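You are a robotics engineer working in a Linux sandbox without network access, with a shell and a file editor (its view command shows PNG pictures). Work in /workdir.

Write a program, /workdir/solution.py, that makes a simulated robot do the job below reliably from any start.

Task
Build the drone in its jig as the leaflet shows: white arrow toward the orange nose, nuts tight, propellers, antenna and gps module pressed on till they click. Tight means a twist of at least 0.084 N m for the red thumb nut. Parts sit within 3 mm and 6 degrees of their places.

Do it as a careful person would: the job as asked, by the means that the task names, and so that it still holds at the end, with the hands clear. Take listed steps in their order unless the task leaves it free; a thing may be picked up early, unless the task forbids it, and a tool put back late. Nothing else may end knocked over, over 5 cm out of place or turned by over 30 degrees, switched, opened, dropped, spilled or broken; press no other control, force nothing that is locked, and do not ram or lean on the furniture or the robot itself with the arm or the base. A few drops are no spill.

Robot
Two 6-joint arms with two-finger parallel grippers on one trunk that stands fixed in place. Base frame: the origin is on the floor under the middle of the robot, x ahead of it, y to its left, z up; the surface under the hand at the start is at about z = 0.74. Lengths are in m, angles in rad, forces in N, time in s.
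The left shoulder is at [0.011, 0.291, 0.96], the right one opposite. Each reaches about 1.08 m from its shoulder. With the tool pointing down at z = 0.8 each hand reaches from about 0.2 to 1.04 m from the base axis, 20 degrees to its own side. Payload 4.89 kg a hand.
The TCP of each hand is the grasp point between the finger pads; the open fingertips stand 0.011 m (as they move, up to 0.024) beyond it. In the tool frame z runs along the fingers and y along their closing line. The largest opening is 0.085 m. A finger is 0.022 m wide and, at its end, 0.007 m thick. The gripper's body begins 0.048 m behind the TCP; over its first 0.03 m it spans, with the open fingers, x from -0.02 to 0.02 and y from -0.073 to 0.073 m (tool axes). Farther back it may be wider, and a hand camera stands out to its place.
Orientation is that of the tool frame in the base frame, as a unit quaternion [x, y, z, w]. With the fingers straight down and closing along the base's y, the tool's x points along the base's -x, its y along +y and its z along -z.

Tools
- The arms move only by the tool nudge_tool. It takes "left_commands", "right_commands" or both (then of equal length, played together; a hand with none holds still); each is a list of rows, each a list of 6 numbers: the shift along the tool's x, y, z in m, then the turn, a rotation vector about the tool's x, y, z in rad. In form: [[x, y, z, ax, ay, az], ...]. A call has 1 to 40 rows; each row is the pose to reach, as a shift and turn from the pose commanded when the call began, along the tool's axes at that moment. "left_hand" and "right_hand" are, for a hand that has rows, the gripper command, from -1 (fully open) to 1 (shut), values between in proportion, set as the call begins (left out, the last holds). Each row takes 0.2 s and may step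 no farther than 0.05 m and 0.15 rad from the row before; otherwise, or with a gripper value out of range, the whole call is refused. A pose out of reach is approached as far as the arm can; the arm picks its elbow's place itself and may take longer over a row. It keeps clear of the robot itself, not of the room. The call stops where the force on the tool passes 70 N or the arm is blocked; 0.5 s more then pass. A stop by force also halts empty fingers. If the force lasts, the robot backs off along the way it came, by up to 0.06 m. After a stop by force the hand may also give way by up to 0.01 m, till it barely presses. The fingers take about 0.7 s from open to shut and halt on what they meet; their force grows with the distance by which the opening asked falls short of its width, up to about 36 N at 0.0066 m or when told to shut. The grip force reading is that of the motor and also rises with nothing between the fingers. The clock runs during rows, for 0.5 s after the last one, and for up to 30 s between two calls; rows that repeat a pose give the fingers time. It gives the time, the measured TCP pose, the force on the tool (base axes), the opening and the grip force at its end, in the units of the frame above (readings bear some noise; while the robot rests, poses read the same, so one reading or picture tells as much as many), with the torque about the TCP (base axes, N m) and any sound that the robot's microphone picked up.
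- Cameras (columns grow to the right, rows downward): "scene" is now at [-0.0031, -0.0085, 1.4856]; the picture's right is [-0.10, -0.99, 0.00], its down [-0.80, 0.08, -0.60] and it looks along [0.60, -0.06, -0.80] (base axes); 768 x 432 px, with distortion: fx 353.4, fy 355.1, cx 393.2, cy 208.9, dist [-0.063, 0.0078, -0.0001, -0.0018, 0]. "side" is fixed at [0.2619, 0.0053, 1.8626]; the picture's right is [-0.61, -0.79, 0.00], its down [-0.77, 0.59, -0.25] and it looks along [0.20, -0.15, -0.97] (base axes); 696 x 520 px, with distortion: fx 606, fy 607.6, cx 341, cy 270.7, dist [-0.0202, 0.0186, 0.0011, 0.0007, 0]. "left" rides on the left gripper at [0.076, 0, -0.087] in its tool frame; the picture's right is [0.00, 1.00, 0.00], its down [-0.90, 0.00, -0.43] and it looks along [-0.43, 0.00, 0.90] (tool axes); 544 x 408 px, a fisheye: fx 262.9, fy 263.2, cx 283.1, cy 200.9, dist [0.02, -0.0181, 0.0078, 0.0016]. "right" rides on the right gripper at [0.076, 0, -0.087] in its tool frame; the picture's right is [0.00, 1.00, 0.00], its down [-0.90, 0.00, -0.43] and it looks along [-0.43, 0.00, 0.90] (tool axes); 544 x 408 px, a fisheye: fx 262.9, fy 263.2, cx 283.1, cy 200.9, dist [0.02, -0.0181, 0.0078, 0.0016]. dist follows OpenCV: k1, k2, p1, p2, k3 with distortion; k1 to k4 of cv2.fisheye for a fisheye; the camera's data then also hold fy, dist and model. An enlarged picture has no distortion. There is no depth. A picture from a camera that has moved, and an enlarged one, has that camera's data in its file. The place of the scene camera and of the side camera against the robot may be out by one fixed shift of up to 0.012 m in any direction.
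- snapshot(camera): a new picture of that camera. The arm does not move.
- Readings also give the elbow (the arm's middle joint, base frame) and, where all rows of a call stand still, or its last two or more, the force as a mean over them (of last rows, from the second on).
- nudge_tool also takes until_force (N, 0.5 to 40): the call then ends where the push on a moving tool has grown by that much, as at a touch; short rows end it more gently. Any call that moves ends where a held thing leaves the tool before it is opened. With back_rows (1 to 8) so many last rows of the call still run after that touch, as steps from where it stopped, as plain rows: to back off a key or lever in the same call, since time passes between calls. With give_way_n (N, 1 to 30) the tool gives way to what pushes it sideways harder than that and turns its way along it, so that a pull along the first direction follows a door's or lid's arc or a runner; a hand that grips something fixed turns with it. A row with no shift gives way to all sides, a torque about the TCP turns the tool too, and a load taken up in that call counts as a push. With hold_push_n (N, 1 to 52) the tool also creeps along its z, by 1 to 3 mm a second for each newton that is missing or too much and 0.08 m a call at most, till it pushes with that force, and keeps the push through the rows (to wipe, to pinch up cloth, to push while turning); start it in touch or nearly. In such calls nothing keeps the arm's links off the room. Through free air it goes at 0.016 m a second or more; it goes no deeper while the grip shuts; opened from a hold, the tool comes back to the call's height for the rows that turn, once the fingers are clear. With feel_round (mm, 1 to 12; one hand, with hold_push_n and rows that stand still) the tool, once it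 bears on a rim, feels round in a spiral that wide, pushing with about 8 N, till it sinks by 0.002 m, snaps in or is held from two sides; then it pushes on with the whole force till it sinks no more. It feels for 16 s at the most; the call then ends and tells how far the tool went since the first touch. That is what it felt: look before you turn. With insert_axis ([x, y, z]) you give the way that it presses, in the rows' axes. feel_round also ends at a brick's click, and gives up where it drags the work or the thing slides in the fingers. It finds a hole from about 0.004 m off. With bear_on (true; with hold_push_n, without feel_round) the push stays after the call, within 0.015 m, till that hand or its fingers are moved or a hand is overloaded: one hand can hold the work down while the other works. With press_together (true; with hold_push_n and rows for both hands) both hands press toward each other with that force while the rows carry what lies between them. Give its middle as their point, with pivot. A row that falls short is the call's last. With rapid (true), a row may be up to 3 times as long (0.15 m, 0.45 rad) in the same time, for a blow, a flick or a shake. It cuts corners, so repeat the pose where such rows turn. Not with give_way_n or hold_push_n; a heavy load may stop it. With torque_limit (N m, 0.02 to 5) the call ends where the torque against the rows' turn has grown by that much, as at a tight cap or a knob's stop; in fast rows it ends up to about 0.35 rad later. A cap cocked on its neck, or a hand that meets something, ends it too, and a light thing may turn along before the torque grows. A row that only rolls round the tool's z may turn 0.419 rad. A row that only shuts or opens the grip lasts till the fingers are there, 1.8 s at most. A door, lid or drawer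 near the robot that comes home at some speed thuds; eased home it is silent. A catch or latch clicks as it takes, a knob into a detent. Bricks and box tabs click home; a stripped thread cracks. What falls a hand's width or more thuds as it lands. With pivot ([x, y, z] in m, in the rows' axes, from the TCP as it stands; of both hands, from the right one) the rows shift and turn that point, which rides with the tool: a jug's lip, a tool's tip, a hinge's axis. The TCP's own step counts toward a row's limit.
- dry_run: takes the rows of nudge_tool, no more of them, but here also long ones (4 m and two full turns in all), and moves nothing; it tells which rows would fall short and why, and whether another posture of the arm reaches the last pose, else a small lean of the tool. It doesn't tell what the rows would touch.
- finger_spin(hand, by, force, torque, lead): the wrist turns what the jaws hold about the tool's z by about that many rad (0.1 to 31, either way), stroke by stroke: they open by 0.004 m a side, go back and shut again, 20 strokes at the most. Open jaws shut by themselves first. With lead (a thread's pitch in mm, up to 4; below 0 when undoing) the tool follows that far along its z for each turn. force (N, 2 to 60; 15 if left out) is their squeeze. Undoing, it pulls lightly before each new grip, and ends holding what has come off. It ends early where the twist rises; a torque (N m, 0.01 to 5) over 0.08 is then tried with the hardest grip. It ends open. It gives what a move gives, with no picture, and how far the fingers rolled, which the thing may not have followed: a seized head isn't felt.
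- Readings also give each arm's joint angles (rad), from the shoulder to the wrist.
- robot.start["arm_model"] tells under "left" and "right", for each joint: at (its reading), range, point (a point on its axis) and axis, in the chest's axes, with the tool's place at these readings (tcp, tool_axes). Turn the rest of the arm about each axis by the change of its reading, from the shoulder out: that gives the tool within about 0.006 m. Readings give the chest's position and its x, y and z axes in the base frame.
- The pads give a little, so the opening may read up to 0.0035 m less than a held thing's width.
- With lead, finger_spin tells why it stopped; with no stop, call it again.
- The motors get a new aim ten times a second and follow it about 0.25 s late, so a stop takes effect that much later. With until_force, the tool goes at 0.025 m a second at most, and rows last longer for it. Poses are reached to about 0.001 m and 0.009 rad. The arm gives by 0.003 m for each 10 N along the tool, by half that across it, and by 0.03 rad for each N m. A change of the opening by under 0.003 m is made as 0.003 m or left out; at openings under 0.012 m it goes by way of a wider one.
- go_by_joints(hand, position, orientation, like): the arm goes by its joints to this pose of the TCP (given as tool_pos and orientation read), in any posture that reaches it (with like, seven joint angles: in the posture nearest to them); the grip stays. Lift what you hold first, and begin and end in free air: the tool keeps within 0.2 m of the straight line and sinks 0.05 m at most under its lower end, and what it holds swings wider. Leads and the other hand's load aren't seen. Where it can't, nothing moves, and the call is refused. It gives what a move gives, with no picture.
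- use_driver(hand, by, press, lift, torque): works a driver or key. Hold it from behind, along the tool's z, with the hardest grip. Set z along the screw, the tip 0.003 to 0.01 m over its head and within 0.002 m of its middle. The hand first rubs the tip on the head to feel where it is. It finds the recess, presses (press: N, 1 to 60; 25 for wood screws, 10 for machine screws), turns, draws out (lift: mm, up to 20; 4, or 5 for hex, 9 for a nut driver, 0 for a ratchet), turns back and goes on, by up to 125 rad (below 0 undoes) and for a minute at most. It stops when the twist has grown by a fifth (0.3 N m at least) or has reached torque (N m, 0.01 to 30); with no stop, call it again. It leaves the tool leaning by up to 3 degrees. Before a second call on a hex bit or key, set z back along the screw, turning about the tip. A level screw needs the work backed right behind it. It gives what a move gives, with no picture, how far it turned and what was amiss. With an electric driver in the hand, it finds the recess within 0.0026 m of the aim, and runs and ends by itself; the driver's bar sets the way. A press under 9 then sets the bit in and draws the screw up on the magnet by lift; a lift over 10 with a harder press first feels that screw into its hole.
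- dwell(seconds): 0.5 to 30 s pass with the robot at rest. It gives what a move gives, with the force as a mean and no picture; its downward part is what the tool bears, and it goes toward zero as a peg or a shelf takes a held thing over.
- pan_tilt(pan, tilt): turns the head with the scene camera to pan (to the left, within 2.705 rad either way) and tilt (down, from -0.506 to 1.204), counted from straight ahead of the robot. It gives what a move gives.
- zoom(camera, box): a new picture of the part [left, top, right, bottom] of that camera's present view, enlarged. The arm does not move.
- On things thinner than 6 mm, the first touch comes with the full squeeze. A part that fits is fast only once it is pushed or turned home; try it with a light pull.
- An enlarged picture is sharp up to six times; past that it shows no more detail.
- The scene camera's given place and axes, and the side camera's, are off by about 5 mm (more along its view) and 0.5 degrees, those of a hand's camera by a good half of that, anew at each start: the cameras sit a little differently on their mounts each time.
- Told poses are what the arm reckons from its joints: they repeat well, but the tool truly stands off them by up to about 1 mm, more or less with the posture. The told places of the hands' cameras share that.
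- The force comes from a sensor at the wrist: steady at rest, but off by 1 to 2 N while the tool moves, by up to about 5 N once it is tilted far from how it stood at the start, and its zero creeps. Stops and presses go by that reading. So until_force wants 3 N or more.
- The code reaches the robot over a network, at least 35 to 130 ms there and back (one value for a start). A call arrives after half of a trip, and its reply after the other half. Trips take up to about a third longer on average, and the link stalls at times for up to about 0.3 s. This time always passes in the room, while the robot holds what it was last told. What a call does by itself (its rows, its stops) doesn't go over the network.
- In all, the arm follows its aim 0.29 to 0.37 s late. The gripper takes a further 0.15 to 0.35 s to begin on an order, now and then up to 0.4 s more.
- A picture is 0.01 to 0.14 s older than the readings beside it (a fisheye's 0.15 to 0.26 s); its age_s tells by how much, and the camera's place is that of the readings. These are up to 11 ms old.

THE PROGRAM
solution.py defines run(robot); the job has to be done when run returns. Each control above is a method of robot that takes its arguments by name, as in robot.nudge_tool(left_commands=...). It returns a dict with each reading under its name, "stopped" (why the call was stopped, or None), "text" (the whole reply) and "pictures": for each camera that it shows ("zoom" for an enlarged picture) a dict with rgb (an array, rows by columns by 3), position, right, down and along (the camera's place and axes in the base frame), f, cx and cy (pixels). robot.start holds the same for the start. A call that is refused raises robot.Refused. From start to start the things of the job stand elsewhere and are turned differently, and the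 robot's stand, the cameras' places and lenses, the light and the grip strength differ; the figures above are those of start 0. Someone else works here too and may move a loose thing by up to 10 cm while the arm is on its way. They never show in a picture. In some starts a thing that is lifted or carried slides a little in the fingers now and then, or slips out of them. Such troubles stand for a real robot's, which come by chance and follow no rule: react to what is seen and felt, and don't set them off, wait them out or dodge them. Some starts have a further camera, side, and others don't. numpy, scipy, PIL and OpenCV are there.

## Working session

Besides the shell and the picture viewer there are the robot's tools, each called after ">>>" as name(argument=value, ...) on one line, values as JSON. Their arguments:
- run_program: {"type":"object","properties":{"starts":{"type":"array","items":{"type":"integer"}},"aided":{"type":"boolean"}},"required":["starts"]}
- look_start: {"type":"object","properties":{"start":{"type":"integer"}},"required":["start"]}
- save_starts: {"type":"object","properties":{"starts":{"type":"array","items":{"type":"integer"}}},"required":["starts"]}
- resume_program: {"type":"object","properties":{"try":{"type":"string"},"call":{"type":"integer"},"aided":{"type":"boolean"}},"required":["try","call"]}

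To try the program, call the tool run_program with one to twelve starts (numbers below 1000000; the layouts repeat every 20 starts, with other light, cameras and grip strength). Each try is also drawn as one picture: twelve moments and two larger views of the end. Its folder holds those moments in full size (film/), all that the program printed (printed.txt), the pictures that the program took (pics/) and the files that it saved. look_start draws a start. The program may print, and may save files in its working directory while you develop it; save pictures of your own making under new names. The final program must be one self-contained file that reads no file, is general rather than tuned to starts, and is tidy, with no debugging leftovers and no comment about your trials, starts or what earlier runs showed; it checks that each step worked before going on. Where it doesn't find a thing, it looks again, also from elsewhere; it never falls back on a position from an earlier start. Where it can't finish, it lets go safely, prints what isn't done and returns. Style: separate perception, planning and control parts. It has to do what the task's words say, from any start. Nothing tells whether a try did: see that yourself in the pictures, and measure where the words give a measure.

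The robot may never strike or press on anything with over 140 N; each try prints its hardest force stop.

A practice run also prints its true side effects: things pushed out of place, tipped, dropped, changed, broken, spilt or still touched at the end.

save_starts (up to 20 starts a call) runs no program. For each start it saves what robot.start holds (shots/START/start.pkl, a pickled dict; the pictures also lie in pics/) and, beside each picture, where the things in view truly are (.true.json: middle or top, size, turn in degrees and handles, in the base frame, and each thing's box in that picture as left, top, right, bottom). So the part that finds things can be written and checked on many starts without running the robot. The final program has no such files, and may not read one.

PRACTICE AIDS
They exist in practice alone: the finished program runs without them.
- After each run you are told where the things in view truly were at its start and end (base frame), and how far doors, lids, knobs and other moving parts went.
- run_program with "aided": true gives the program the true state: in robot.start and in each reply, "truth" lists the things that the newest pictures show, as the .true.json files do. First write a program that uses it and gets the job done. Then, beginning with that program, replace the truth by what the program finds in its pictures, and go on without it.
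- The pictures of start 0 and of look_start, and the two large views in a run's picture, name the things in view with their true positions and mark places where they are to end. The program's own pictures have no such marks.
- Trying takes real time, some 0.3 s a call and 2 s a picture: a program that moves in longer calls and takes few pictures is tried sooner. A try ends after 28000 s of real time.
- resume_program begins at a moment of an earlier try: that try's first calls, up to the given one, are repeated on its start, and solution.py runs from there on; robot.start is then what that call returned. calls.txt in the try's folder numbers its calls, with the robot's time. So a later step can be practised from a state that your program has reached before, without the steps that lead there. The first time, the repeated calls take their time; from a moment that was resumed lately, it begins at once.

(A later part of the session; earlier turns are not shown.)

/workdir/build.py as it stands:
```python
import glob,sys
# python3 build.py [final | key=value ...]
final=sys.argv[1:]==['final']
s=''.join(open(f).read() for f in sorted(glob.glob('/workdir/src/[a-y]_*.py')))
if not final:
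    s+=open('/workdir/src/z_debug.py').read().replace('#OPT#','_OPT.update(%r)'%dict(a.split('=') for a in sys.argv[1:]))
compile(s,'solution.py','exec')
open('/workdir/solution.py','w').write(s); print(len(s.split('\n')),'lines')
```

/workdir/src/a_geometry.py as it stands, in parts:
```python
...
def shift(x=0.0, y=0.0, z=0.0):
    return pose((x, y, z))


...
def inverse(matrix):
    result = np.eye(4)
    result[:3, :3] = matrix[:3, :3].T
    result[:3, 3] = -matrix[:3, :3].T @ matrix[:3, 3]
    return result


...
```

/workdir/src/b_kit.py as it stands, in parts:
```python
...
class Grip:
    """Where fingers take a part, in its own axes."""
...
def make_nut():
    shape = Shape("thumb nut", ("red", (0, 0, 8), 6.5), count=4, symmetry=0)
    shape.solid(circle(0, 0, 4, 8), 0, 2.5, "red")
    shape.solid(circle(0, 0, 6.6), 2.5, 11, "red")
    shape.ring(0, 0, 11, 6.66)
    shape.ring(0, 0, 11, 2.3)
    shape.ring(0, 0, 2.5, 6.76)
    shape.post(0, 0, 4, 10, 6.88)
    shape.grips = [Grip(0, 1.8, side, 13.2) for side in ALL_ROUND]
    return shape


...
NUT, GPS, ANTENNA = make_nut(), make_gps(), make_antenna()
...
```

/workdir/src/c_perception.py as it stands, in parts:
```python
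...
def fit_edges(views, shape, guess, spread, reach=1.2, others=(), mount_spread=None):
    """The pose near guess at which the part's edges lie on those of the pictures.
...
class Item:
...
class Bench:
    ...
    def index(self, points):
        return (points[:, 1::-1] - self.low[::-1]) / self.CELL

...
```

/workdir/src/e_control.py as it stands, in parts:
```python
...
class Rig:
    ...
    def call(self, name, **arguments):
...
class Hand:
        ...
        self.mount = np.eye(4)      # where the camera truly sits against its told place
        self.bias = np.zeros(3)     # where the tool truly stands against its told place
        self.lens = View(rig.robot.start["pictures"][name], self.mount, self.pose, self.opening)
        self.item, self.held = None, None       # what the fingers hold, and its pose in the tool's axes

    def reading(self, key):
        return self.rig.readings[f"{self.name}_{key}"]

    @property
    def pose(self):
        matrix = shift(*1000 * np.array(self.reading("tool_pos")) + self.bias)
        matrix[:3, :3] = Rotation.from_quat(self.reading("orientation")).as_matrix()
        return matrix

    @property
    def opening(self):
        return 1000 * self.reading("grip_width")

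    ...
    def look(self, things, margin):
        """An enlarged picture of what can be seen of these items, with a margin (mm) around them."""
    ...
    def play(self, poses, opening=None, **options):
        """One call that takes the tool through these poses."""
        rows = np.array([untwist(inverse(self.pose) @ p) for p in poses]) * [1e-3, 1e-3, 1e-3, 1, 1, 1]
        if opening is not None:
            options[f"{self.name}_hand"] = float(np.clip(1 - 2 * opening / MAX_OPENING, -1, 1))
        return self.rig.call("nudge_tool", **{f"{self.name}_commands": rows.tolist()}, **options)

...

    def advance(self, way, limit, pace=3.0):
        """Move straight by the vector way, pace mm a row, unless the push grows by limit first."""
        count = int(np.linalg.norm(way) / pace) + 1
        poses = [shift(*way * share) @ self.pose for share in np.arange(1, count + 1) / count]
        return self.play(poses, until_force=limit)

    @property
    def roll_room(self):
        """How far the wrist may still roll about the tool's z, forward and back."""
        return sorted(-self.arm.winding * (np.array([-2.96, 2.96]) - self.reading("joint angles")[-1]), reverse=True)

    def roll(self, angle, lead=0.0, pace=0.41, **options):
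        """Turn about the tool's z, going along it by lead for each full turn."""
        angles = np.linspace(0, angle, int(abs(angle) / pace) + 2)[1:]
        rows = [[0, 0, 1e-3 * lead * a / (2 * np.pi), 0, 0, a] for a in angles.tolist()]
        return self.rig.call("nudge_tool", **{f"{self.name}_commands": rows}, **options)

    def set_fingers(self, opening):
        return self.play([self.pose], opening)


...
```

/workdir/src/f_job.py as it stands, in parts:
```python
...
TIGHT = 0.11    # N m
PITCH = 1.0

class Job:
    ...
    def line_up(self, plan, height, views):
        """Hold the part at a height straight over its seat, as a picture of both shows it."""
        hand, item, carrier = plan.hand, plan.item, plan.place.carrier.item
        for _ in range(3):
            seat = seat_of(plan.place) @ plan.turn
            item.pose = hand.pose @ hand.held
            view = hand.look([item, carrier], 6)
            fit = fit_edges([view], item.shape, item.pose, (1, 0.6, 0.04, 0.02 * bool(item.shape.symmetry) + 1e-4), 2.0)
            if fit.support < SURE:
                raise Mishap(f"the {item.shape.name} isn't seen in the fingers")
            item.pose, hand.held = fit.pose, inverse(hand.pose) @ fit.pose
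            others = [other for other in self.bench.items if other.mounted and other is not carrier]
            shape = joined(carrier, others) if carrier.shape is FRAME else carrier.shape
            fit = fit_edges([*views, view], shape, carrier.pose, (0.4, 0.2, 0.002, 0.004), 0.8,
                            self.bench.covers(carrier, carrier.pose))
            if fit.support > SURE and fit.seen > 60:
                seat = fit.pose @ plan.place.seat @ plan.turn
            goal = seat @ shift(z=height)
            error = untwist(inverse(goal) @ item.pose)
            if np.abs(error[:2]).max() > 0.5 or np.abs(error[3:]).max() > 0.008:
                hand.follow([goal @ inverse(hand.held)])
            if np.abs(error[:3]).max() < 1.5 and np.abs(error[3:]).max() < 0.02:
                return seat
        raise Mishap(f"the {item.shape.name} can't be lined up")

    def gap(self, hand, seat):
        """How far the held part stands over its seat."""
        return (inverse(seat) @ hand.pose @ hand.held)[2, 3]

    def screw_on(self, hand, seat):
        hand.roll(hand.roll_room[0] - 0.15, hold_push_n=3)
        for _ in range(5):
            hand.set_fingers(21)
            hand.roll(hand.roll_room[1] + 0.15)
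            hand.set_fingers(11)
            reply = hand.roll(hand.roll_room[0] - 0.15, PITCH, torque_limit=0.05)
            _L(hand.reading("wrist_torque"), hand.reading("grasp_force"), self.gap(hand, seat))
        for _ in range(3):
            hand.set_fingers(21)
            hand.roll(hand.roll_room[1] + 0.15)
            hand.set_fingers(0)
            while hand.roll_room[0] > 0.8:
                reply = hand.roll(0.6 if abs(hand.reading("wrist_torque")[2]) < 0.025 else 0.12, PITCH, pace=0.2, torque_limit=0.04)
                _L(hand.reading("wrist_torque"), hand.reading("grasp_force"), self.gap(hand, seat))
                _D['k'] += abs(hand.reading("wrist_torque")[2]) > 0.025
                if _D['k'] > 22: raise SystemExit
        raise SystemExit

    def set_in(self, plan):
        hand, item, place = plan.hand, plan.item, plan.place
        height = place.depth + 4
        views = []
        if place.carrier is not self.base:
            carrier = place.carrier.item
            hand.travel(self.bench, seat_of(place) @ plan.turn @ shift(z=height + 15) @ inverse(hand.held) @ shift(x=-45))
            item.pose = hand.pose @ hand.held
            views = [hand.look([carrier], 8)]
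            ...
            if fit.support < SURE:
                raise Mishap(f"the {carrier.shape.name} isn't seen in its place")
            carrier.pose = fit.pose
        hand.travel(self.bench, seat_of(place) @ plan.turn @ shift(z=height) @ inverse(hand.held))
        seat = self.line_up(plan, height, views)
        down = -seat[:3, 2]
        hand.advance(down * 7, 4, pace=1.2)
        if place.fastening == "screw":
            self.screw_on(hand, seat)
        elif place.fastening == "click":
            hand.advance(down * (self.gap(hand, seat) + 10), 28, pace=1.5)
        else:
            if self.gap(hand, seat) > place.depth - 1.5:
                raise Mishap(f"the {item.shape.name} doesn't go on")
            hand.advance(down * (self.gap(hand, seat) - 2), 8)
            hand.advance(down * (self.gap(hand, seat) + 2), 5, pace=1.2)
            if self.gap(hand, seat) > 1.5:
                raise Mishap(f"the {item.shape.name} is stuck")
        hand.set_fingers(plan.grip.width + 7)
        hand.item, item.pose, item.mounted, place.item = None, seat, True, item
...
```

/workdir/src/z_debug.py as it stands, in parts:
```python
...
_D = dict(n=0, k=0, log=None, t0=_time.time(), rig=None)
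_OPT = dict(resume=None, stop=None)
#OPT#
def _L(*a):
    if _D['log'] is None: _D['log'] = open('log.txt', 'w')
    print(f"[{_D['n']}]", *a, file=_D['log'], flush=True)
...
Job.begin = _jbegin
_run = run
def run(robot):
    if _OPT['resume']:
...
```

```bash
cd /workdir; python3 - <<'E'
s=open('src/f_job.py').read()
a=s.index('    def screw_on'); b=s.index('    def set_in')
s=s[:a]+'''    def screw_on(self, hand, seat, item):
        _D['k'] += 1
        hand.advance(-seat[:3, 2] * self.gap(hand, seat), 3, pace=1.0)
        _L('gap', self.gap(hand, seat))
        def peek():
            view = hand.look([Item(NUT, seat)], 8)
            fit = max((fit_edges([view], NUT, seat @ shift(z=z), (0.3, 3, 0.02, 1e-4), 2.0) for z in (0, 3, 6)), key=lambda f: f.support)
            _L('nut height', (inverse(seat) @ fit.pose)[:3, 3], fit.support)
        if _D['k'] == 1:
            self.rig.call("finger_spin", hand=hand.name, by=2.6, force=20, torque=TIGHT, lead=PITCH); peek()
            self.rig.call("finger_spin", hand=hand.name, by=7.8, force=20, torque=TIGHT, lead=PITCH); peek()
        else:
            hand.roll(hand.roll_room[0] - 0.15, hold_push_n=3)
            _L('gap', self.gap(hand, seat))
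        for k in range(7 if _D['k'] > 1 else 4):
            hand.set_fingers(21)
            peek()
            hand.roll(hand.roll_room[1] + 0.15)
            hand.set_fingers(11)
            reply = hand.roll(hand.roll_room[0] - 0.15, PITCH, torque_limit=0.04)
            _L(hand.reading("wrist_torque"), hand.reading("grasp_force"), self.gap(hand, seat))
            if reply["stopped"]: break
        hand.set_fingers(21)
        if hand.roll_room[0] < 2: hand.roll(-2.6)
        for torque in (TIGHT, 0.14, 0.18, 0.24, 0.32) if _D['k'] == 1 else (TIGHT,):
            self.rig.call("finger_spin", hand=hand.name, by=20, force=20, torque=torque, lead=PITCH); peek()

'''+s[b:]
s=s.replace("self.screw_on(hand, seat)","self.screw_on(hand, seat, item)").replace("PITCH = 1.0","PITCH = 0.7")
s=s.replace("(1, 0.6, 0.04, 0.02 * bool","(1, 0.3, 0.04 if item.shape.radius > 15 else 0.003, 0.02 * bool")
s=s.replace('''            hand.advance(down * (self.gap(hand, seat) + 10), 28, pace=1.5)
''','''            hand.advance(down * (self.gap(hand, seat) + 2), 4, pace=1.0)
            _L('gap', self.gap(hand, seat))
            hand.advance(down * (self.gap(hand, seat) + 10), 28, pace=1.5)
            _L('gap', self.gap(hand, seat))
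''')
open('src/f_job.py','w').write(s)
s=open('src/b_kit.py').read()
s=s.replace("Grip(0, 1.8, side, 13.2)","Grip(0, 2.5, side, 13.2)")
open('src/b_kit.py','w').write(s)
E
python3 build.py resume=/workdir/runs/010_start0/state/202.pkl
```

```text
1690 lines
```

>>> resume_program(try="010_start0", call=202)

```text
start 0: the program ran to its end; ended at 931 s after 230 calls; force stops 0; side effects: none; picture: runs/012_start0/film.png
truly, at the start (base frame, m): motor arm middle [0.425, 0.032, 0.762], turned -60.0 degrees; motor arm middle [0.456, -0.144, 0.765], turned -24.0 degrees; motor arm middle [0.512, -0.007, 0.766], turned -71.0 degrees; motor arm middle [0.694, -0.006, 0.766], turned -40.0 degrees; silver clamp plate middle [0.71, -0.3, 0.76], turned -90.0 degrees; blue speed controller middle [0.521, -0.259, 0.754], turned -147.0 degrees; green flight controller middle [0.517, -0.357, 0.754], turned -113.0 degrees; orange camera pod middle [0.618, -0.298, 0.762], turned -90.0 degrees; teal tail mount middle [0.615, -0.4, 0.762], turned -90.0 degrees; top plate middle [0.71, -0.402, 0.762], turned -90.0 degrees; red thumb nut middle [0.608, -0.189, 0.755], turned -61.0 degrees; red thumb nut middle [0.443, -0.323, 0.755], turned -113.0 degrees; red thumb nut middle [0.46, -0.371, 0.755], turned -90.0 degrees; red thumb nut middle [0.578, -0.219, 0.755], turned 23.0 degrees; white gps module middle [0.513, -0.431, 0.757], turned -88.0 degrees; push-in antenna middle [0.47, -0.492, 0.784], turned -90.0 degrees
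truly, at the end (base frame, m): motor arm middle [0.548, -0.166, 0.771], turned -135.0 degrees; motor arm middle [0.641, -0.073, 0.771], turned 46.0 degrees; motor arm middle [0.641, -0.166, 0.771], turned -46.0 degrees; motor arm middle [0.547, -0.074, 0.771], turned 137.0 degrees; silver clamp plate middle [0.595, -0.12, 0.769], turned -91.0 degrees; blue speed controller middle [0.599, -0.12, 0.775], turned -91.0 degrees; green flight controller middle [0.595, -0.12, 0.784], turned -91.0 degrees; orange camera pod middle [0.548, -0.119, 0.782], turned -90.0 degrees; teal tail mount middle [0.638, -0.12, 0.782], turned -90.0 degrees; top plate middle [0.595, -0.12, 0.798], turned -90.0 degrees; red thumb nut middle [0.626, -0.152, 0.802], turned -110.0 degrees; red thumb nut middle [0.627, -0.088, 0.802], turned -119.0 degrees; red thumb nut middle [0.563, -0.087, 0.802], turned -123.0 degrees; red thumb nut middle [0.562, -0.151, 0.802], turned 145.0 degrees; white gps module middle [0.595, -0.12, 0.804], turned -91.0 degrees; push-in antenna middle [0.47, -0.492, 0.784], turned -90.0 degrees
 line 1289, in follow
    raise Mishap(f"the {self.name} hand fell short")
<run_path>.Mishap: the right hand fell short
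```

```bash
cd /workdir; grep -v 'follow<\|set_fingers\|locate\|base plate\|  File\|^    ' runs/012_start0/log.txt | sed 's/{.*}//' | cut -c1-150 | head -95
```

```text
[202] === thumb nut right at (579.7,-218.5,750.0 y0.0 l0.0) cost 3.2 cpu 1 real 2
[208] t296 r advance<pick r3  -> (578.1,-218.5,774.9 y179.9 l0.3) F[-0.5, 0.4, 0.2] w23.4 
[210]    plan Grip(x=0, tips=2.5, side=3.141592653589793, width=13.2, cost=0.0, lift=2.0) lift 0.0 cost 3.2
[212]    fit line_up<set_in thumb nut v[212] (562.7,-151.3,809.0 y-0.2 l0.1) s0.88/51 d(0.23 0.34 0.12 | -0.0 0.0 0.0)
[213] t303 r advance<set_in r6  -> (562.5,-151.5,829.2 y179.8 l0.0) F[0.2, 0.0, 1.6] w12.3 
[214] t305 r advance<screw_on r6  -> (562.6,-151.8,825.3 y179.8 l0.1) F[0.0, 0.6, 0.7] w12.3 STOP row 6 (right hand): touch
[214] gap 1.7946590552091841
[215] t322 r screw_on<set_in r0  -> (562.6,-151.8,825.1 y151.9 l0.2) F[-0.3, -0.2, 0.2] w19.9 
[215]    TEXT fingers rolled: 2.601 / strokes: 3
[216]    fit peek<screw_on thumb nut v[216] (562.6,-151.3,799.0 y-0.5 l0.2) s0.96/70 d(-0.04 0.09 1.95 | -0.1 -0.0 0.0)
[216]    fit peek<screw_on thumb nut v[216] (562.5,-151.3,799.0 y-0.5 l0.1) s0.94/70 d(-0.07 0.10 -1.00 | -0.0 -0.1 0.0)
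[216]    fit peek<screw_on thumb nut v[216] (562.5,-151.3,799.1 y-0.5 l0.2) s0.96/70 d(-0.11 0.12 -3.95 | -0.1 -0.1 0.0)
[216] nut height [-0.04035997  0.09187925  1.94783614] 0.9571428571428572
[217] t352 r screw_on<set_in r0  -> (562.3,-153.0,824.7 y64.9 l0.6) F[-0.2, 0.3, 0.3] w20.6 
[217]    TEXT fingers rolled: 7.802 / strokes: 4
[218]    fit peek<screw_on thumb nut v[218] (562.4,-151.3,798.9 y-0.5 l0.2) s1.00/70 d(-0.18 0.12 1.86 | 0.0 -0.2 0.0)
[218]    fit peek<screw_on thumb nut v[218] (562.4,-151.3,798.9 y-0.5 l0.2) s1.00/70 d(-0.18 0.14 -1.10 | 0.0 -0.2 0.0)
[218]    fit peek<screw_on thumb nut v[218] (562.5,-151.3,799.0 y-0.5 l0.1) s1.00/70 d(-0.17 0.17 -4.06 | 0.0 -0.2 0.0)
[218] nut height [-0.18114924  0.1166926   1.86400471] 1.0
[220]    fit peek<screw_on thumb nut v[220] (562.5,-151.3,798.9 y-0.5 l0.2) s1.00/70 d(-0.15 0.10 1.92 | 0.0 -0.2 0.0)
[220]    fit peek<screw_on thumb nut v[220] (562.5,-151.3,799.0 y-0.5 l0.2) s1.00/70 d(-0.15 0.12 -1.07 | 0.1 -0.2 0.0)
[220]    fit peek<screw_on thumb nut v[220] (562.5,-151.3,799.0 y-0.5 l0.1) s1.00/70 d(-0.14 0.16 -4.01 | 0.0 -0.1 0.0)
[220] nut height [-0.14954847  0.09951129  1.915756  ] 1.0
[221] t357 r roll<screw_on r13  -> (562.3,-153.0,824.2 y-4.7 l0.7) F[-0.3, 0.0, -0.1] w21.3 
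[223] t364 r roll<screw_on r14  -> (562.4,-152.8,824.0 y33.1 l0.4) F[-0.4, 0.1, 0.5] w12.3 
[223] [0.01, -0.01, 0.02] 4.0 0.48752512516432134
[225]    fit peek<screw_on thumb nut v[225] (562.7,-151.7,798.8 y-0.5 l0.1) s0.97/70 d(0.07 -0.26 1.73 | 0.2 -0.1 -0.0)
[225]    fit peek<screw_on thumb nut v[225] (562.7,-151.7,798.8 y-0.5 l0.1) s0.97/70 d(0.10 -0.24 -1.22 | 0.2 -0.0 -0.0)
[225]    fit peek<screw_on thumb nut v[225] (562.7,-151.6,798.9 y-0.5 l0.1) s0.99/70 d(0.12 -0.23 -4.17 | 0.2 -0.0 -0.0)
[225] nut height [ 0.12433966 -0.22528176  1.8265928 ] 0.9857142857142858
[226] t368 r roll<screw_on r14  -> (562.3,-152.8,824.0 y-4.8 l0.6) F[-0.3, 0.1, 0.5] w21.3 
[228] t376 r roll<screw_on r14  -> (562.5,-153.1,823.4 y33.0 l0.7) F[-0.7, 0.5, 0.3] w12.3 
[228] [-0.05, -0.05, 0.01] 6.3 -0.11483904689765012
[230]    fit peek<screw_on thumb nut v[230] (562.7,-151.7,798.0 y-0.5 l0.2) s0.94/70 d(0.10 -0.26 0.95 | 0.3 -0.1 -0.0)
[230]    fit peek<screw_on thumb nut v[230] (562.7,-151.7,798.0 y-0.5 l0.3) s0.96/70 d(0.11 -0.24 -2.03 | 0.4 -0.1 -0.0)
[230]    fit peek<screw_on thumb nut v[230] (562.8,-151.7,798.1 y-0.5 l0.2) s0.96/70 d(0.14 -0.23 -4.97 | 0.3 -0.1 -0.0)
[230] nut height [ 0.10903605 -0.24313818  0.97144256] 0.9571428571428572
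[231] t381 r roll<screw_on r14  -> (562.6,-153.3,823.3 y-4.6 l0.6) F[-0.2, 0.0, 0.5] w21.3 
[233] t388 r roll<screw_on r14  -> (562.3,-153.0,822.7 y33.1 l0.4) F[0.5, 0.4, 0.1] w12.3 
[233] [0.0, 0.03, 0.01] 7.2 -0.8129656810141661
[235]    fit peek<screw_on thumb nut v[235] (562.7,-151.7,797.3 y-0.5 l0.0) s0.97/70 d(0.10 -0.27 0.28 | 0.1 -0.1 -0.0)
[235]    fit peek<screw_on thumb nut v[235] (562.7,-151.7,797.4 y-0.5 l0.0) s0.97/70 d(0.13 -0.26 -2.67 | 0.1 -0.1 -0.0)
[235]    fit peek<screw_on thumb nut v[235] (562.8,-151.7,797.4 y-0.5 l0.1) s0.99/70 d(0.17 -0.25 -5.62 | 0.1 -0.1 -0.0)
[235] nut height [ 0.16949828 -0.24637231  0.3845319 ] 0.9857142857142858
[236] t393 r roll<screw_on r14  -> (562.3,-152.9,822.6 y-4.5 l0.6) F[-0.1, 0.5, 0.4] w21.3 
[238] t401 r roll<screw_on r14  -> (562.3,-153.1,821.9 y48.2 l0.5) F[-0.4, -0.1, 0.3] w12.3 STOP row 14 (right hand): the torque grew by the amount as
[238] [0.04, -0.05, 0.0] 6.4 -1.6138409563003364
[240] t404 r roll<screw_on r7  -> (562.1,-153.3,821.8 y-162.4 l0.7) F[-0.2, 0.0, 0.0] w21.3 
[241] t440 r screw_on<set_in r0  -> (562.4,-152.9,821.5 y-158.4 l0.7) F[-0.7, 0.0, 0.0] w20.3 STOP the twist at the wrist rose to the torque asked for
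[241]    TEXT fingers rolled: 5.777 / strokes: 5 / stopped: the twist at the wrist rose to the torque asked for
[242]    fit peek<screw_on thumb nut v[242] (562.6,-151.8,795.3 y-0.5 l0.5) s0.94/71 d(-0.01 -0.41 -1.70 | 0.6 0.1 -0.0)
[242]    fit peek<screw_on thumb nut v[242] (562.6,-151.9,795.4 y-0.5 l0.5) s0.94/71 d(-0.04 -0.43 -4.66 | 0.6 0.1 -0.0)
[242]    fit peek<screw_on thumb nut v[242] (562.5,-151.9,795.4 y-0.5 l0.5) s0.94/71 d(-0.07 -0.43 -7.62 | 0.6 0.1 -0.0)
[242] nut height [-0.01360217 -0.41450731 -1.69920246] 0.9436619718309859
[243] t453 r screw_on<set_in r0  -> (562.3,-152.8,821.5 y-167.3 l0.7) F[-0.3, 0.0, 0.9] w19.6 STOP the twist at the wrist rose to the torque asked for
[243]    TEXT fingers rolled: 0.0 / strokes: 2 / stopped: the twist at the wrist rose to the torque asked for
[244]    fit peek<screw_on thumb nut v[244] (562.6,-152.0,795.2 y-0.5 l0.4) s0.97/71 d(0.02 -0.57 -1.82 | 0.4 -0.3 -0.0)
[244]    fit peek<screw_on thumb nut v[244] (562.6,-152.0,795.3 y-0.5 l0.4) s0.96/71 d(-0.01 -0.57 -4.78 | 0.4 -0.3 -0.0)
[244]    fit peek<screw_on thumb nut v[244] (562.6,-152.0,795.3 y-0.5 l0.4) s0.97/71 d(-0.05 -0.58 -7.73 | 0.4 -0.3 -0.0)
[244] nut height [ 0.0163207  -0.56777766 -1.81848182] 0.971830985915493
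[245] t466 r screw_on<set_in r0  -> (562.0,-152.6,821.5 y177.1 l0.6) F[0.0, 0.1, 0.5] w19.6 STOP the twist at the wrist rose to the torque asked for
[245]    TEXT fingers rolled: 0.157 / strokes: 2 / stopped: the twist at the wrist rose to the torque asked for
[246]    fit peek<screw_on thumb nut v[246] (562.5,-152.0,795.2 y-0.5 l0.4) s0.99/71 d(-0.12 -0.55 -1.86 | 0.4 -0.3 -0.0)
[246]    fit peek<screw_on thumb nut v[246] (562.5,-152.0,795.2 y-0.5 l0.4) s0.99/71 d(-0.14 -0.53 -4.85 | 0.4 -0.3 -0.0)
[246]    fit peek<screw_on thumb nut v[246] (562.7,-151.8,800.7 y-0.5 l0.4) s0.39/71 d(0.04 -0.38 -2.30 | -0.2 0.1 -0.0)
[246] nut height [-0.12382822 -0.54763345 -1.86157955] 0.9859154929577465
[247] t479 r screw_on<set_in r0  -> (562.0,-152.2,821.8 y164.0 l0.6) F[0.1, -0.5, 0.1] w19.6 STOP the twist at the wrist rose to the torque asked for
[247]    TEXT fingers rolled: 0.0 / strokes: 2 / stopped: the twist at the wrist rose to the torque asked for
[248]    fit peek<screw_on thumb nut v[248] (562.5,-151.6,795.5 y-0.5 l0.3) s0.97/70 d(-0.15 -0.21 -1.53 | 0.3 -0.2 0.0)
[248]    fit peek<screw_on thumb nut v[248] (562.4,-151.6,795.6 y-0.5 l0.2) s0.97/70 d(-0.19 -0.21 -4.47 | 0.3 -0.2 0.0)
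[248]    fit peek<screw_on thumb nut v[248] (562.4,-151.6,795.6 y-0.5 l0.2) s0.97/70 d(-0.22 -0.20 -7.42 | 0.3 -0.2 -0.0)
[248] nut height [-0.14553633 -0.21180541 -1.53199584] 0.9714285714285714
[249] t554 r screw_on<set_in r0  -> (563.6,-151.5,820.6 y140.4 l0.9) F[0.2, -0.3, 0.4] w20.3 
[249]    TEXT fingers rolled: 12.968 / strokes: 8
[250]    fit peek<screw_on thumb nut v[250] (562.5,-151.3,795.3 y-0.5 l0.3) s0.99/71 d(-0.10 0.18 -1.77 | -0.2 -0.0 -0.0)
[250]    fit peek<screw_on thumb nut v[250] (562.5,-151.2,795.3 y-0.5 l0.3) s0.99/71 d(-0.10 0.20 -4.73 | -0.2 -0.1 -0.0)
[250]    fit peek<screw_on thumb nut v[250] (562.5,-151.5,800.3 y-0.5 l0.7) s0.41/71 d(-0.16 -0.05 -2.69 | 0.5 0.6 0.0)
[250] nut height [-0.09602757  0.17500335 -1.76813297] 0.9859154929577465
[253]    fit set_in<do thumb nut v[253] (562.0,-150.6,796.0 y-0.5 l0.3) s0.92/71 d(-0.61 0.80 -1.00 | 0.3 -0.3 0.0)
[253] === thumb nut right at (609.3,-188.7,750.0 y0.0 l0.0) cost 3.3 cpu 2 real 1136
[259] t565 r advance<pick r3  -> (608.7,-188.5,775.4 y-165.1 l0.3) F[-0.1, 0.2, 0.9] w23.1 
[261]    plan Grip(x=0, tips=2.5, side=3.4033920413889427, width=13.2, cost=0.0, lift=2.0) lift 0.0 cost 3.1
[263]    fit line_up<set_in thumb nut v[263] (627.2,-150.6,809.8 y-30.3 l0.4) s0.82/51 d(0.73 0.27 -0.02 | -0.0 0.0 0.0)
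[265] t573 r advance<set_in r6  -> (626.6,-152.1,828.6 y164.3 l0.3) F[-0.4, -0.2, 0.6] w12.3 
[266] t574 r advance<screw_on r6  -> (627.0,-152.2,825.9 y164.3 l0.3) F[0.0, -0.1, 1.1] w12.3 STOP row 5 (right hand): touch
[266] gap 2.670009178844868
[267] t576 r roll<screw_on r6  -> (627.0,-152.3,825.6 y31.2 l0.3) F[-0.4, 0.2, 3.1] w12.3 
[267] gap 2.3681127733823075
[269]    fit peek<screw_on thumb nut v[269] (626.6,-151.5,799.7 y-31.0 l0.1) s1.00/70 d(-0.48 0.30 2.92 | 0.0 -0.2 0.0)
[269]    fit peek<screw_on thumb nut v[269] (626.7,-151.5,799.8 y-31.0 l0.1) s1.00/70 d(-0.46 0.32 -0.04 | -0.0 -0.2 0.0)
[269]    fit peek<screw_on thumb nut v[269] (626.7,-151.5,799.8 y-31.0 l0.1) s1.00/70 d(-0.45 0.35 -2.99 | -0.0 -0.1 0.0)
[269] nut height [-0.47674077  0.30163339  2.91532692] 1.0
[270] t582 r roll<screw_on r14  -> (626.8,-152.3,824.5 y-5.8 l0.1) F[-0.1, 0.0, 0.5] w21.7 
[272] t587 r roll<screw_on r14  -> (626.8,-152.6,824.0 y31.7 l0.3) F[-0.2, 0.2, 0.5] w12.3 
[272] [-0.05, -0.02, 0.02] 5.4 0.7691963057084017
```

```bash
cd /workdir; grep -v 'follow<\|set_fingers\|locate\|base plate\|  File\|^    \|fit peek\|r roll<screw_on r14  ->.*w21' runs/012_start0/log.txt | sed 's/{.*}//; s/screw_on//; s/\(\.[0-9][0-9]\)[0-9]*/\1/g' | cut -c1-125 | awk '/^\[272\]/{p=1} p' | grep -v ' roll<.*w12.3 $\|^\[[0-9]*\] \[' ; grep -c . runs/012_start0/texts.txt; grep -i 'sound\|crack\|click\|microphone' runs/012_start0/texts.txt | cut -c1-200
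```

```text
[274] nut height [-0.47  0.33  2.62 ] 0.95
[279] nut height [-0.54   0.30  2.15] 0.94
[284] nut height [-0.26  0.22  1.35] 0.97
[289] nut height [-0.40   0.20  0.95 ] 0.97
[294] nut height [-0.23  0.14  0.26] 0.97
[299] nut height [-0.40  0.29  -0.62] 0.97
[302] t653 r roll< r14  -> (626.6,-152.6,820.7 y-152.9 l0.4) F[-0.1, 0.8, 0.3] w12.3 STOP row 9 (right hand): the torque grew
[304] t667 r <set_in r0  -> (626.7,-152.4,820.8 y-178.4 l0.2) F[-0.4, 0.1, 0.4] w19.6 STOP the twist at the wrist rose to the
[304]    TEXT fingers rolled: 0.15 / strokes: 2 / stopped: the twist at the wrist rose to the torque asked for
[305] nut height [-0.13  0.12 -1.16] 0.95
[308]    fit set_in<do thumb nut v[308] (626.4,-151.4,796.4 y-31.0 l0.5) s0.90/71 d(-0.72 0.23 -0.41 | 0.4 -0.1 0.0)
[308] === thumb nut right at (443.2,-321.5,750.0 y0.0 l0.0) cost 5.7 cpu 3 real 1584
[314] t677 r advance<pick r3  -> (443.4,-322.5,775.1 y179.5 l0.1) F[-0.5, -0.2, 0.9] w23.4 
[316]    plan Grip(x=0, tips=2.5, side=3.14, width=13.2, cost=0.0, lift=2.0) lift 0.0 cost 5.7
[318]    fit line_up<set_in thumb nut v[318] (626.2,-86.7,811.0 y0.1 l0.3) s0.82/57 d(0.81 0.67 0.11 | -0.0 0.0 0.0)
[320]    fit line_up<set_in thumb nut v[320] (627.9,-87.9,809.7 y-1.5 l0.5) s0.79/56 d(-0.14 0.09 0.03 | -0.0 0.0 0.0)
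[321] t686 r advance<set_in r6  -> (627.6,-88.3,828.8 y178.5 l0.6) F[-0.2, 0.1, 0.2] w12.3 
[322] t688 r advance< r6  -> (627.5,-88.1,825.6 y178.5 l0.6) F[0.4, 0.3, 0.8] w12.3 STOP row 5 (right hand): touch
[322] gap 2.52
[323] gap 2.12
[325] nut height [-0.50  0.63  3.55] 0.98
[330] nut height [-0.55  0.65  2.89] 1.0
[335] nut height [-0.50  0.68  2.10] 0.98
[340] nut height [-0.49  0.59  1.92 ] 1.0
[345] nut height [-0.66  0.78  1.21] 0.92
[350] nut height [-0.59  0.69  0.70] 0.98
[355] nut height [-0.57  0.66    0.13] 0.98
[358] t768 r roll< r14  -> (627.4,-88.1,820.8 y-101.9 l0.5) F[-0.9, 0.5, 0.0] w12.3 STOP row 7 (right hand): the torque grew 
[360] t785 r <set_in r0  -> (627.5,-88.2,820.6 y-97.5 l0.3) F[-0.4, 0.6, 0.4] w19.6 STOP the twist at the wrist rose to the t
[360]    TEXT fingers rolled: 0.85 / strokes: 2 / stopped: the twist at the wrist rose to the torque asked for
[361] nut height [-0.71  0.04 -0.38] 1.0
[364]    fit set_in<do thumb nut v[364] (627.0,-88.1,796.2 y-1.6 l1.5) s0.99/71 d(-0.70 0.08 -0.20 | -1.2 0.2 -0.0)
[364] === thumb nut right at (460.3,-370.1,750.0 y0.0 l0.0) cost 6.3 cpu 5 real 2034
[370] t795 r advance<pick r3  -> (460.6,-371.2,776.0 y-179.9 l0.3) F[0.2, -0.1, 0.8] w23.4 
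[372]    plan Grip(x=0, tips=2.5, side=3.14, width=13.2, cost=0.0, lift=2.0) lift 0.0 cost 6.4
[374]    fit line_up<set_in thumb nut v[374] (563.4,-87.2,809.3 y-0.5 l0.3) s0.81/62 d(0.09 0.33 -0.02 | 0.0 0.0 0.0)
[376] t804 r advance<set_in r6  -> (563.4,-88.2,830.4 y179.5 l0.3) F[0.1, 0.4, 1.8] w13.3 
[377] t806 r advance< r7  -> (563.3,-88.0,826.7 y179.5 l0.3) F[0.1, 0.1, 0.9] w13.3 STOP row 6 (right hand): touch
[377] gap 2.57
[378] t808 r roll< r6  -> (562.5,-88.2,826.6 y39.6 l0.3) F[-2.1, 1.1, 1.2] w13.3 
[378] gap 2.47
[380] nut height [0.09 0.16 2.36] 0.98
[383] t820 r roll< r14  -> (563.1,-88.3,825.5 y39.2 l0.2) F[-0.4, 0.5, 0.4] w13.3 
[385] nut height [0.02 0.12 2.14] 0.95
[386] t825 r roll< r14  -> (563.3,-88.2,825.6 y1.1 l0.2) F[0.1, 0.2, 0.5] w20.6 
[388] t830 r roll< r14  -> (563.3,-88.1,825.2 y39.3 l0.1) F[0.0, 0.4, 0.5] w12.9 
[390] nut height [0.14 0.12 0.61] 0.98
[391] t835 r roll< r14  -> (563.6,-88.0,825.1 y1.7 l0.4) F[-0.3, 0.3, 0.5] w20.3 
[395] nut height [-0.16  0.25  0.79] 0.98
[400] nut height [ 0.09 -0.05  0.60] 0.94
[405] nut height [-0.00  0.08 -0.02] 0.95
[408] t875 r roll< r14  -> (563.0,-88.3,822.7 y-178.6 l0.0) F[0.1, 0.4, 0.5] w12.3 STOP row 10 (right hand): the torque grew 
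[410] t904 r <set_in r0  -> (563.4,-87.3,822.5 y124.6 l0.3) F[-0.4, 0.4, 0.9] w19.6 STOP the twist at the wrist rose to the t
[410]    TEXT fingers rolled: 4.67 / strokes: 4 / stopped: the twist at the wrist rose to the torque asked for
[411] nut height [ 0.46  0.41 -1.40 ] 1.0
[414]    fit set_in<do thumb nut v[414] (563.0,-86.8,796.5 y-0.5 l0.5) s0.96/71 d(0.32 0.80 -0.53 | -0.3 0.2 -0.0)
[414] === gps module right at (513.5,-430.6,750.0 y0.0 l0.0) cost 7.3 cpu 6 real 2498
[420] t913 r advance<pick r3  -> (514.6,-430.1,777.8 y-178.3 l0.7) F[-0.3, 0.5, 0.6] w35.7 
[422]    plan Grip(x=0, tips=6.5, side=3.14, width=25, cost=0.0, lift=1.5) lift 0.0 cost 7.3
[424]    fit set_in<do top plate v[424] (595.8,-119.6,794.1 y-0.7 l0.6) s0.87/200 d(0.78 0.15 -0.29 | 0.6 -0.3 -0.0)
[426]    fit line_up<set_in gps module v[426] (596.3,-118.6,805.1 y-0.6 l2.0) s0.85/68 d(0.23 0.46 0.09 | 0.7 -1.4 0.2)
[426]    fit line_up<set_in top plate v[424, 426] (595.7,-119.7,793.7 y-0.6 l0.6) s0.83/259 d(-0.05 -0.10 -0.34 | -0.0 -0.1 0
[428] t924 r advance<set_in r6  -> (597.0,-120.4,827.7 y179.2 l0.9) F[1.1, 0.3, 0.9] w24.8 
[429] t926 r advance<set_in r4  -> (597.3,-120.5,826.1 y179.3 l0.9) F[0.8, 0.5, 2.0] w24.8 STOP row 4 (right hand): touch
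[429] gap 0.02
[430] t928 r advance<set_in r7  -> (597.4,-120.4,824.2 y179.2 l0.5) F[-2.1, -1.9, 21.1] w24.8 
[430]    TEXT heard: snap
[430] gap -1.88
[432] MISHAP the right hand fell short
[432] Traceback (most recent call last):
<run_path>.Mishap: the right hand fell short

[432] END cpu 6 real 2555
3916
```

```bash
cd /workdir; grep -A28 '^\[249\]' runs/012_start0/texts.txt | head -28 | cut -c1-150; tail -30 runs/012_start0/log.txt | grep -v '^ ' | cut -c1-250 | tail -8
```

```text
[249] clock: 554.3
left_tool_pos: [0.5145, 0.2636, 1.0492]
left_orientation: [-0.001, 1.0, -0.002, -0.001]
left_ft_force: [-0.1, -0.3, -0.6]
left_mean force: [-0.06, -0.34, -0.64]
left_wrist_torque: [0.03, -0.01, -0.01]
left_grip_width: 0.0206
left_grasp_force: 0.1
left_joint angles: [0.047, -0.044, 0.0, 1.855, 1.808, 1.567, 0.049]
left_elbow: [0.0409, 0.4141, 1.3849]
right_tool_pos: [0.5636, -0.1515, 0.8216]
right_orientation: [0.339, 0.941, -0.006, 0.005]
right_ft_force: [0.2, -0.3, 0.4]
right_mean force: [-0.09, -0.14, 0.66]
right_wrist_torque: [0.06, 0.02, 0.01]
right_grip_width: 0.0203
right_grasp_force: 0.1
right_joint angles: [0.26, 0.442, 0.0, 1.929, 2.372, 1.587, 0.949]
right_elbow: [0.2341, -0.367, 1.3441]
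chest position: [0.0, 0.0001, 0.96]
chest axes: [[1.0, 0.0, 0.0], [0.0, 1.0, 0.0], [0.0, 0.0, 1.0]]
head pan, tilt: [-0.103, 0.927]
fingers rolled: 12.968
strokes: 8
[251] clock: 555.4
left_tool_pos: [0.5145, 0.2636, 1.0492]
left_orientation: [-0.001, 1.0, -0.002, -0.001]
left_ft_force: [-0.2, -0.4, -0.7]
[430] gap -1.8818621924645775
[431] t930 r set_fingers<set_in r1 {'right_hand': 0.247} -> (597.3,-120.3,824.3 y179.2 l0.2) F[-0.3, 0.4, 1.1] w31.8 
[432] t931 r follow<set_in r3  -> (596.8,-120.2,834.8 y179.2 l0.7) F[-0.6, -0.1, 0.2] w31.8 
[432] MISHAP the right hand fell short
[432] Traceback (most recent call last):
<run_path>.Mishap: the right hand fell short

[432] END cpu 6 real 2555
```

```bash
cd /workdir; grep -h '===\|END' runs/008_start0/log.txt runs/009_start0/log.txt runs/010_start0/log.txt | cut -c1-110; grep -A26 '^\[431\]' runs/012_start0/texts.txt | grep -v '^left\|^chest\|^head' | head -12; sed -n 1,40p runs/008_start0/log.txt | grep -v '^\[[0-9]*\]    ' | cut -c1-100
```

```text
[25] === motor arm right at (440.8,-131.0,754.5 y-25.7 l8.0) cost 4.7 cpu 5 real 58
[43] === motor arm right at (506.6,12.4,754.5 y-70.7 l8.0) cost 5.6 cpu 5 real 113
[61] === motor arm right at (680.0,8.1,754.5 y-39.2 l8.0) cost 7.1 cpu 6 real 172
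[80] === motor arm left at (418.6,52.6,754.5 y-62.9 l8.0) cost 7.9 cpu 6 real 229
[98] === clamp plate right at (711.5,-299.5,759.0 y0.0 l0.0) cost 6.0 cpu 7 real 298
[117] === speed controller right at (521.0,-252.7,750.0 y122.9 l0.0) cost 4.4 cpu 7 real 348
[134] === flight controller right at (517.5,-356.6,750.0 y155.7 l0.0) cost 7.2 cpu 8 real 400
[151] === camera pod right at (634.1,-294.8,750.0 y-178.6 l0.0) cost 6.4 cpu 8 real 455
[161] END cpu 8 real 477
[151] === tail mount right at (604.4,-399.5,750.0 y0.0 l0.0) cost 6.9 cpu 1 real 395
[168] === camera pod right at (634.1,-294.8,750.0 y-178.6 l0.0) cost 7.9 cpu 1 real 444
[185] === top plate right at (710.3,-402.1,759.0 y0.0 l0.0) cost 7.8 cpu 2 real 491
[199] END cpu 2 real 528
[185] === top plate right at (710.3,-402.1,759.0 y0.0 l0.0) cost 7.8 cpu 0 real 78
[202] === thumb nut right at (579.7,-218.5,750.0 y0.0 l0.0) cost 3.2 cpu 1 real 123
[225] END cpu 2 real 717
[431] clock: 930.1
right_tool_pos: [0.5973, -0.1203, 0.8253]
right_orientation: [0.007, 1.0, 0.0, -0.002]
right_ft_force: [-0.3, 0.4, 1.1]
right_mean force: [-0.15, 0.32, 1.08]
right_wrist_torque: [-0.04, -0.05, 0.0]
right_grip_width: 0.0318
right_grasp_force: 0.1
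right_joint angles: [0.288, 0.515, 0.0, 1.787, 2.299, 1.569, 0.302]
right_elbow: [0.2589, -0.354, 1.33]
right joints allow a turn about the tool's z of: [2.618, -3.316]
[432] clock: 931.4
[1] t2 r follow<travel r6  -> (512.5,-500.6,1049.8 y-179.9 l0.1) F[-0.4, 0.6, 0.3] w85.1 
[2] t4 l follow<travel r6 {'left_hand': -1.0} -> (592.6,130.5,1090.1 y180.0 l0.0) F[0.2, -0.5, -0.5]
[5] t6 l follow<travel r7  -> (513.4,259.7,1050.2 y180.0 l0.0) F[0.4, -0.1, 0.0] w85.1 
[6] t8 r follow<travel r7 {'right_hand': -1.0} -> (593.9,-369.5,1090.9 y-179.9 l0.2) F[-0.2, -0.3, 0
[9] t12 r follow<travel r10  -> (558.5,-155.6,866.0 y88.2 l0.4) F[-0.6, -0.1, 0.2] w85.1 
[11] t15 r follow<travel r10  -> (578.6,-117.6,874.5 y179.9 l22.8) F[-1.4, 0.4, 0.6] w85.1 
[13] t17 r follow<travel r7  -> (633.3,-117.8,868.8 y180.0 l20.0) F[0.4, -0.7, -0.3] w85.1 
[15] t20 r follow<travel r10  -> (558.1,-78.8,865.9 y-88.5 l0.1) F[0.3, 0.3, 0.0] w85.1 
[17] t23 r follow<travel r11  -> (516.1,-498.6,1049.1 y-179.9 l0.4) F[-0.3, -0.4, 0.0] w85.1 
[18] t26 l follow<travel r11  -> (553.6,-158.5,865.0 y88.4 l0.1) F[-0.6, -0.2, -0.4] w85.1 
[20] t29 l follow<travel r10  -> (574.7,-118.8,874.5 y-180.0 l22.7) F[0.3, -0.1, -0.6] w85.1 
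[22] t31 l follow<travel r7  -> (629.0,-119.4,868.8 y-180.0 l19.8) F[-1.1, 0.9, -0.2] w85.1 
[24] t34 l follow<travel r10  -> (553.5,-80.9,865.7 y-88.4 l0.3) F[0.7, 0.1, -0.4] w85.1 
[25] items [('base ', 562, -119), ('motor', 726, -29), ('motor', 495, -157), ('motor', 526, -44), ('
[25] === motor arm right at (440.8,-131.0,754.5 y-25.7 l8.0) cost 4.7 cpu 5 real 58
[26] t40 l follow<travel r10  -> (514.1,261.9,1050.5 y-179.7 l0.3) F[0.6, 0.5, -0.5] w85.1 
```

View /workdir/runs/012_start0/film.png

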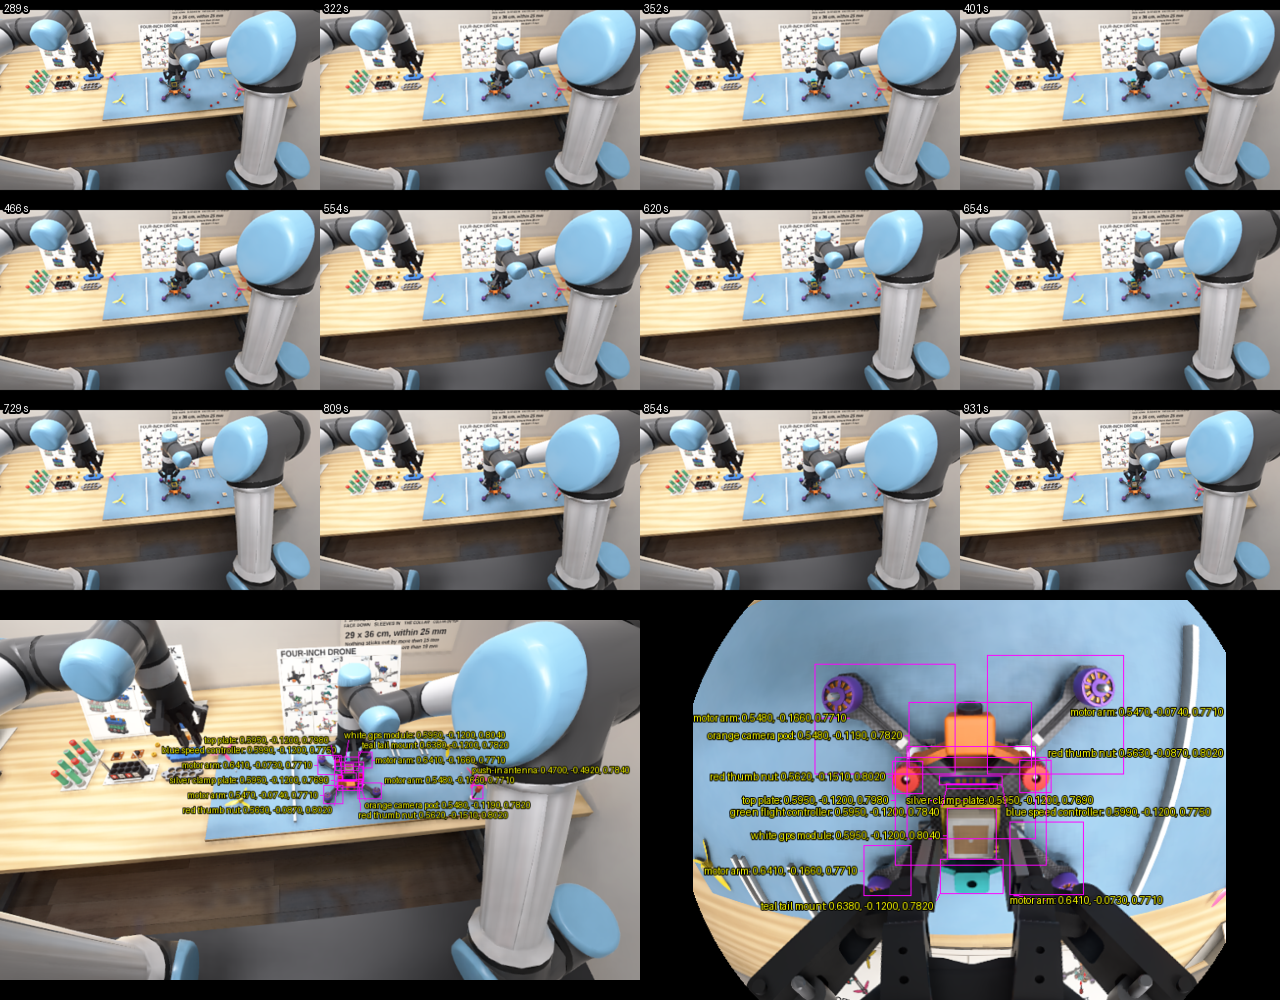

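```bash
cd /workdir
python3 - <<'E'
s=open('src/e_control.py').read()
old=s[s.index("    def advance"):s.index("    @property\n    def roll_room")]
new='''    def advance(self, way, limit, pace=3.0):
        """Move straight by the vector way, pace mm a row, unless the push grows by limit first; end at ease."""
        count = int(np.linalg.norm(way) / pace) + 1
        poses = [shift(*way * share) @ self.pose for share in np.arange(1, count + 1) / count]
        reply = self.play(poses, until_force=limit)
        lag = (poses[-1] - self.pose)[:3, 3]
        if not reply["stopped"] and np.linalg.norm(lag) > 1.5:
            self.play([shift(*-lag) @ self.pose])
        return reply

'''
s=s.replace(old,new); open('src/e_control.py','w').write(s)
s=open('src/z_debug.py').read()
s=s.replace("_OPT = dict(resume=None, stop=None)","_OPT = dict(resume=None, stop=None, skip='')")
s=s.replace("_run = run\n","""_do = Job.do
def _jdo(self, places):
    if places[0].shape.name not in _OPT['skip']: _do(self, places)
Job.do = _jdo
_run = run
""")
open('src/z_debug.py','w').write(s)
E
python3 build.py resume=/workdir/runs/010_start0/state/202.pkl skip="thumb nut"
```

```text
1698 lines
```

>>> resume_program(try="010_start0", call=202)

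```text
start 0: the program ran to its end; ended at 390 s after 73 calls; force stops 0; side effects: none; picture: runs/013_start0/film.png
truly, at the start (base frame, m): motor arm middle [0.425, 0.032, 0.762], turned -60.0 degrees; motor arm middle [0.456, -0.144, 0.765], turned -24.0 degrees; motor arm middle [0.512, -0.007, 0.766], turned -71.0 degrees; motor arm middle [0.694, -0.006, 0.766], turned -40.0 degrees; silver clamp plate middle [0.71, -0.3, 0.76], turned -90.0 degrees; blue speed controller middle [0.521, -0.259, 0.754], turned -147.0 degrees; green flight controller middle [0.517, -0.357, 0.754], turned -113.0 degrees; orange camera pod middle [0.618, -0.298, 0.762], turned -90.0 degrees; teal tail mount middle [0.615, -0.4, 0.762], turned -90.0 degrees; top plate middle [0.71, -0.402, 0.762], turned -90.0 degrees; red thumb nut middle [0.608, -0.189, 0.755], turned -61.0 degrees; red thumb nut middle [0.443, -0.323, 0.755], turned -113.0 degrees; red thumb nut middle [0.46, -0.371, 0.755], turned -90.0 degrees; red thumb nut middle [0.578, -0.219, 0.755], turned 23.0 degrees; white gps module middle [0.513, -0.431, 0.757], turned -88.0 degrees; push-in antenna middle [0.47, -0.492, 0.784], turned -90.0 degrees
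truly, at the end (base frame, m): motor arm middle [0.548, -0.166, 0.771], turned -135.0 degrees; motor arm middle [0.641, -0.073, 0.771], turned 45.0 degrees; motor arm middle [0.643, -0.166, 0.771], turned -45.0 degrees; motor arm middle [0.548, -0.073, 0.771], turned 136.0 degrees; silver clamp plate middle [0.596, -0.12, 0.769], turned -90.0 degrees; blue speed controller middle [0.599, -0.12, 0.775], turned -90.0 degrees; green flight controller middle [0.596, -0.12, 0.784], turned -90.0 degrees; orange camera pod middle [0.548, -0.12, 0.782], turned -90.0 degrees; teal tail mount middle [0.639, -0.119, 0.782], turned -90.0 degrees; top plate middle [0.595, -0.119, 0.798], turned -90.0 degrees; red thumb nut middle [0.608, -0.189, 0.755], turned -61.0 degrees; red thumb nut middle [0.443, -0.323, 0.755], turned -113.0 degrees; red thumb nut middle [0.46, -0.371, 0.755], turned -90.0 degrees; red thumb nut middle [0.578, -0.219, 0.755], turned 23.0 degrees; white gps module middle [0.596, -0.119, 0.805], turned -90.0 degrees; push-in antenna middle [0.647, -0.119, 0.812], turned -90.0 degrees
nd was stopped: stopped in row 5 (right hand): the held thing left the tool; the commanded pose is now the measured one
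```

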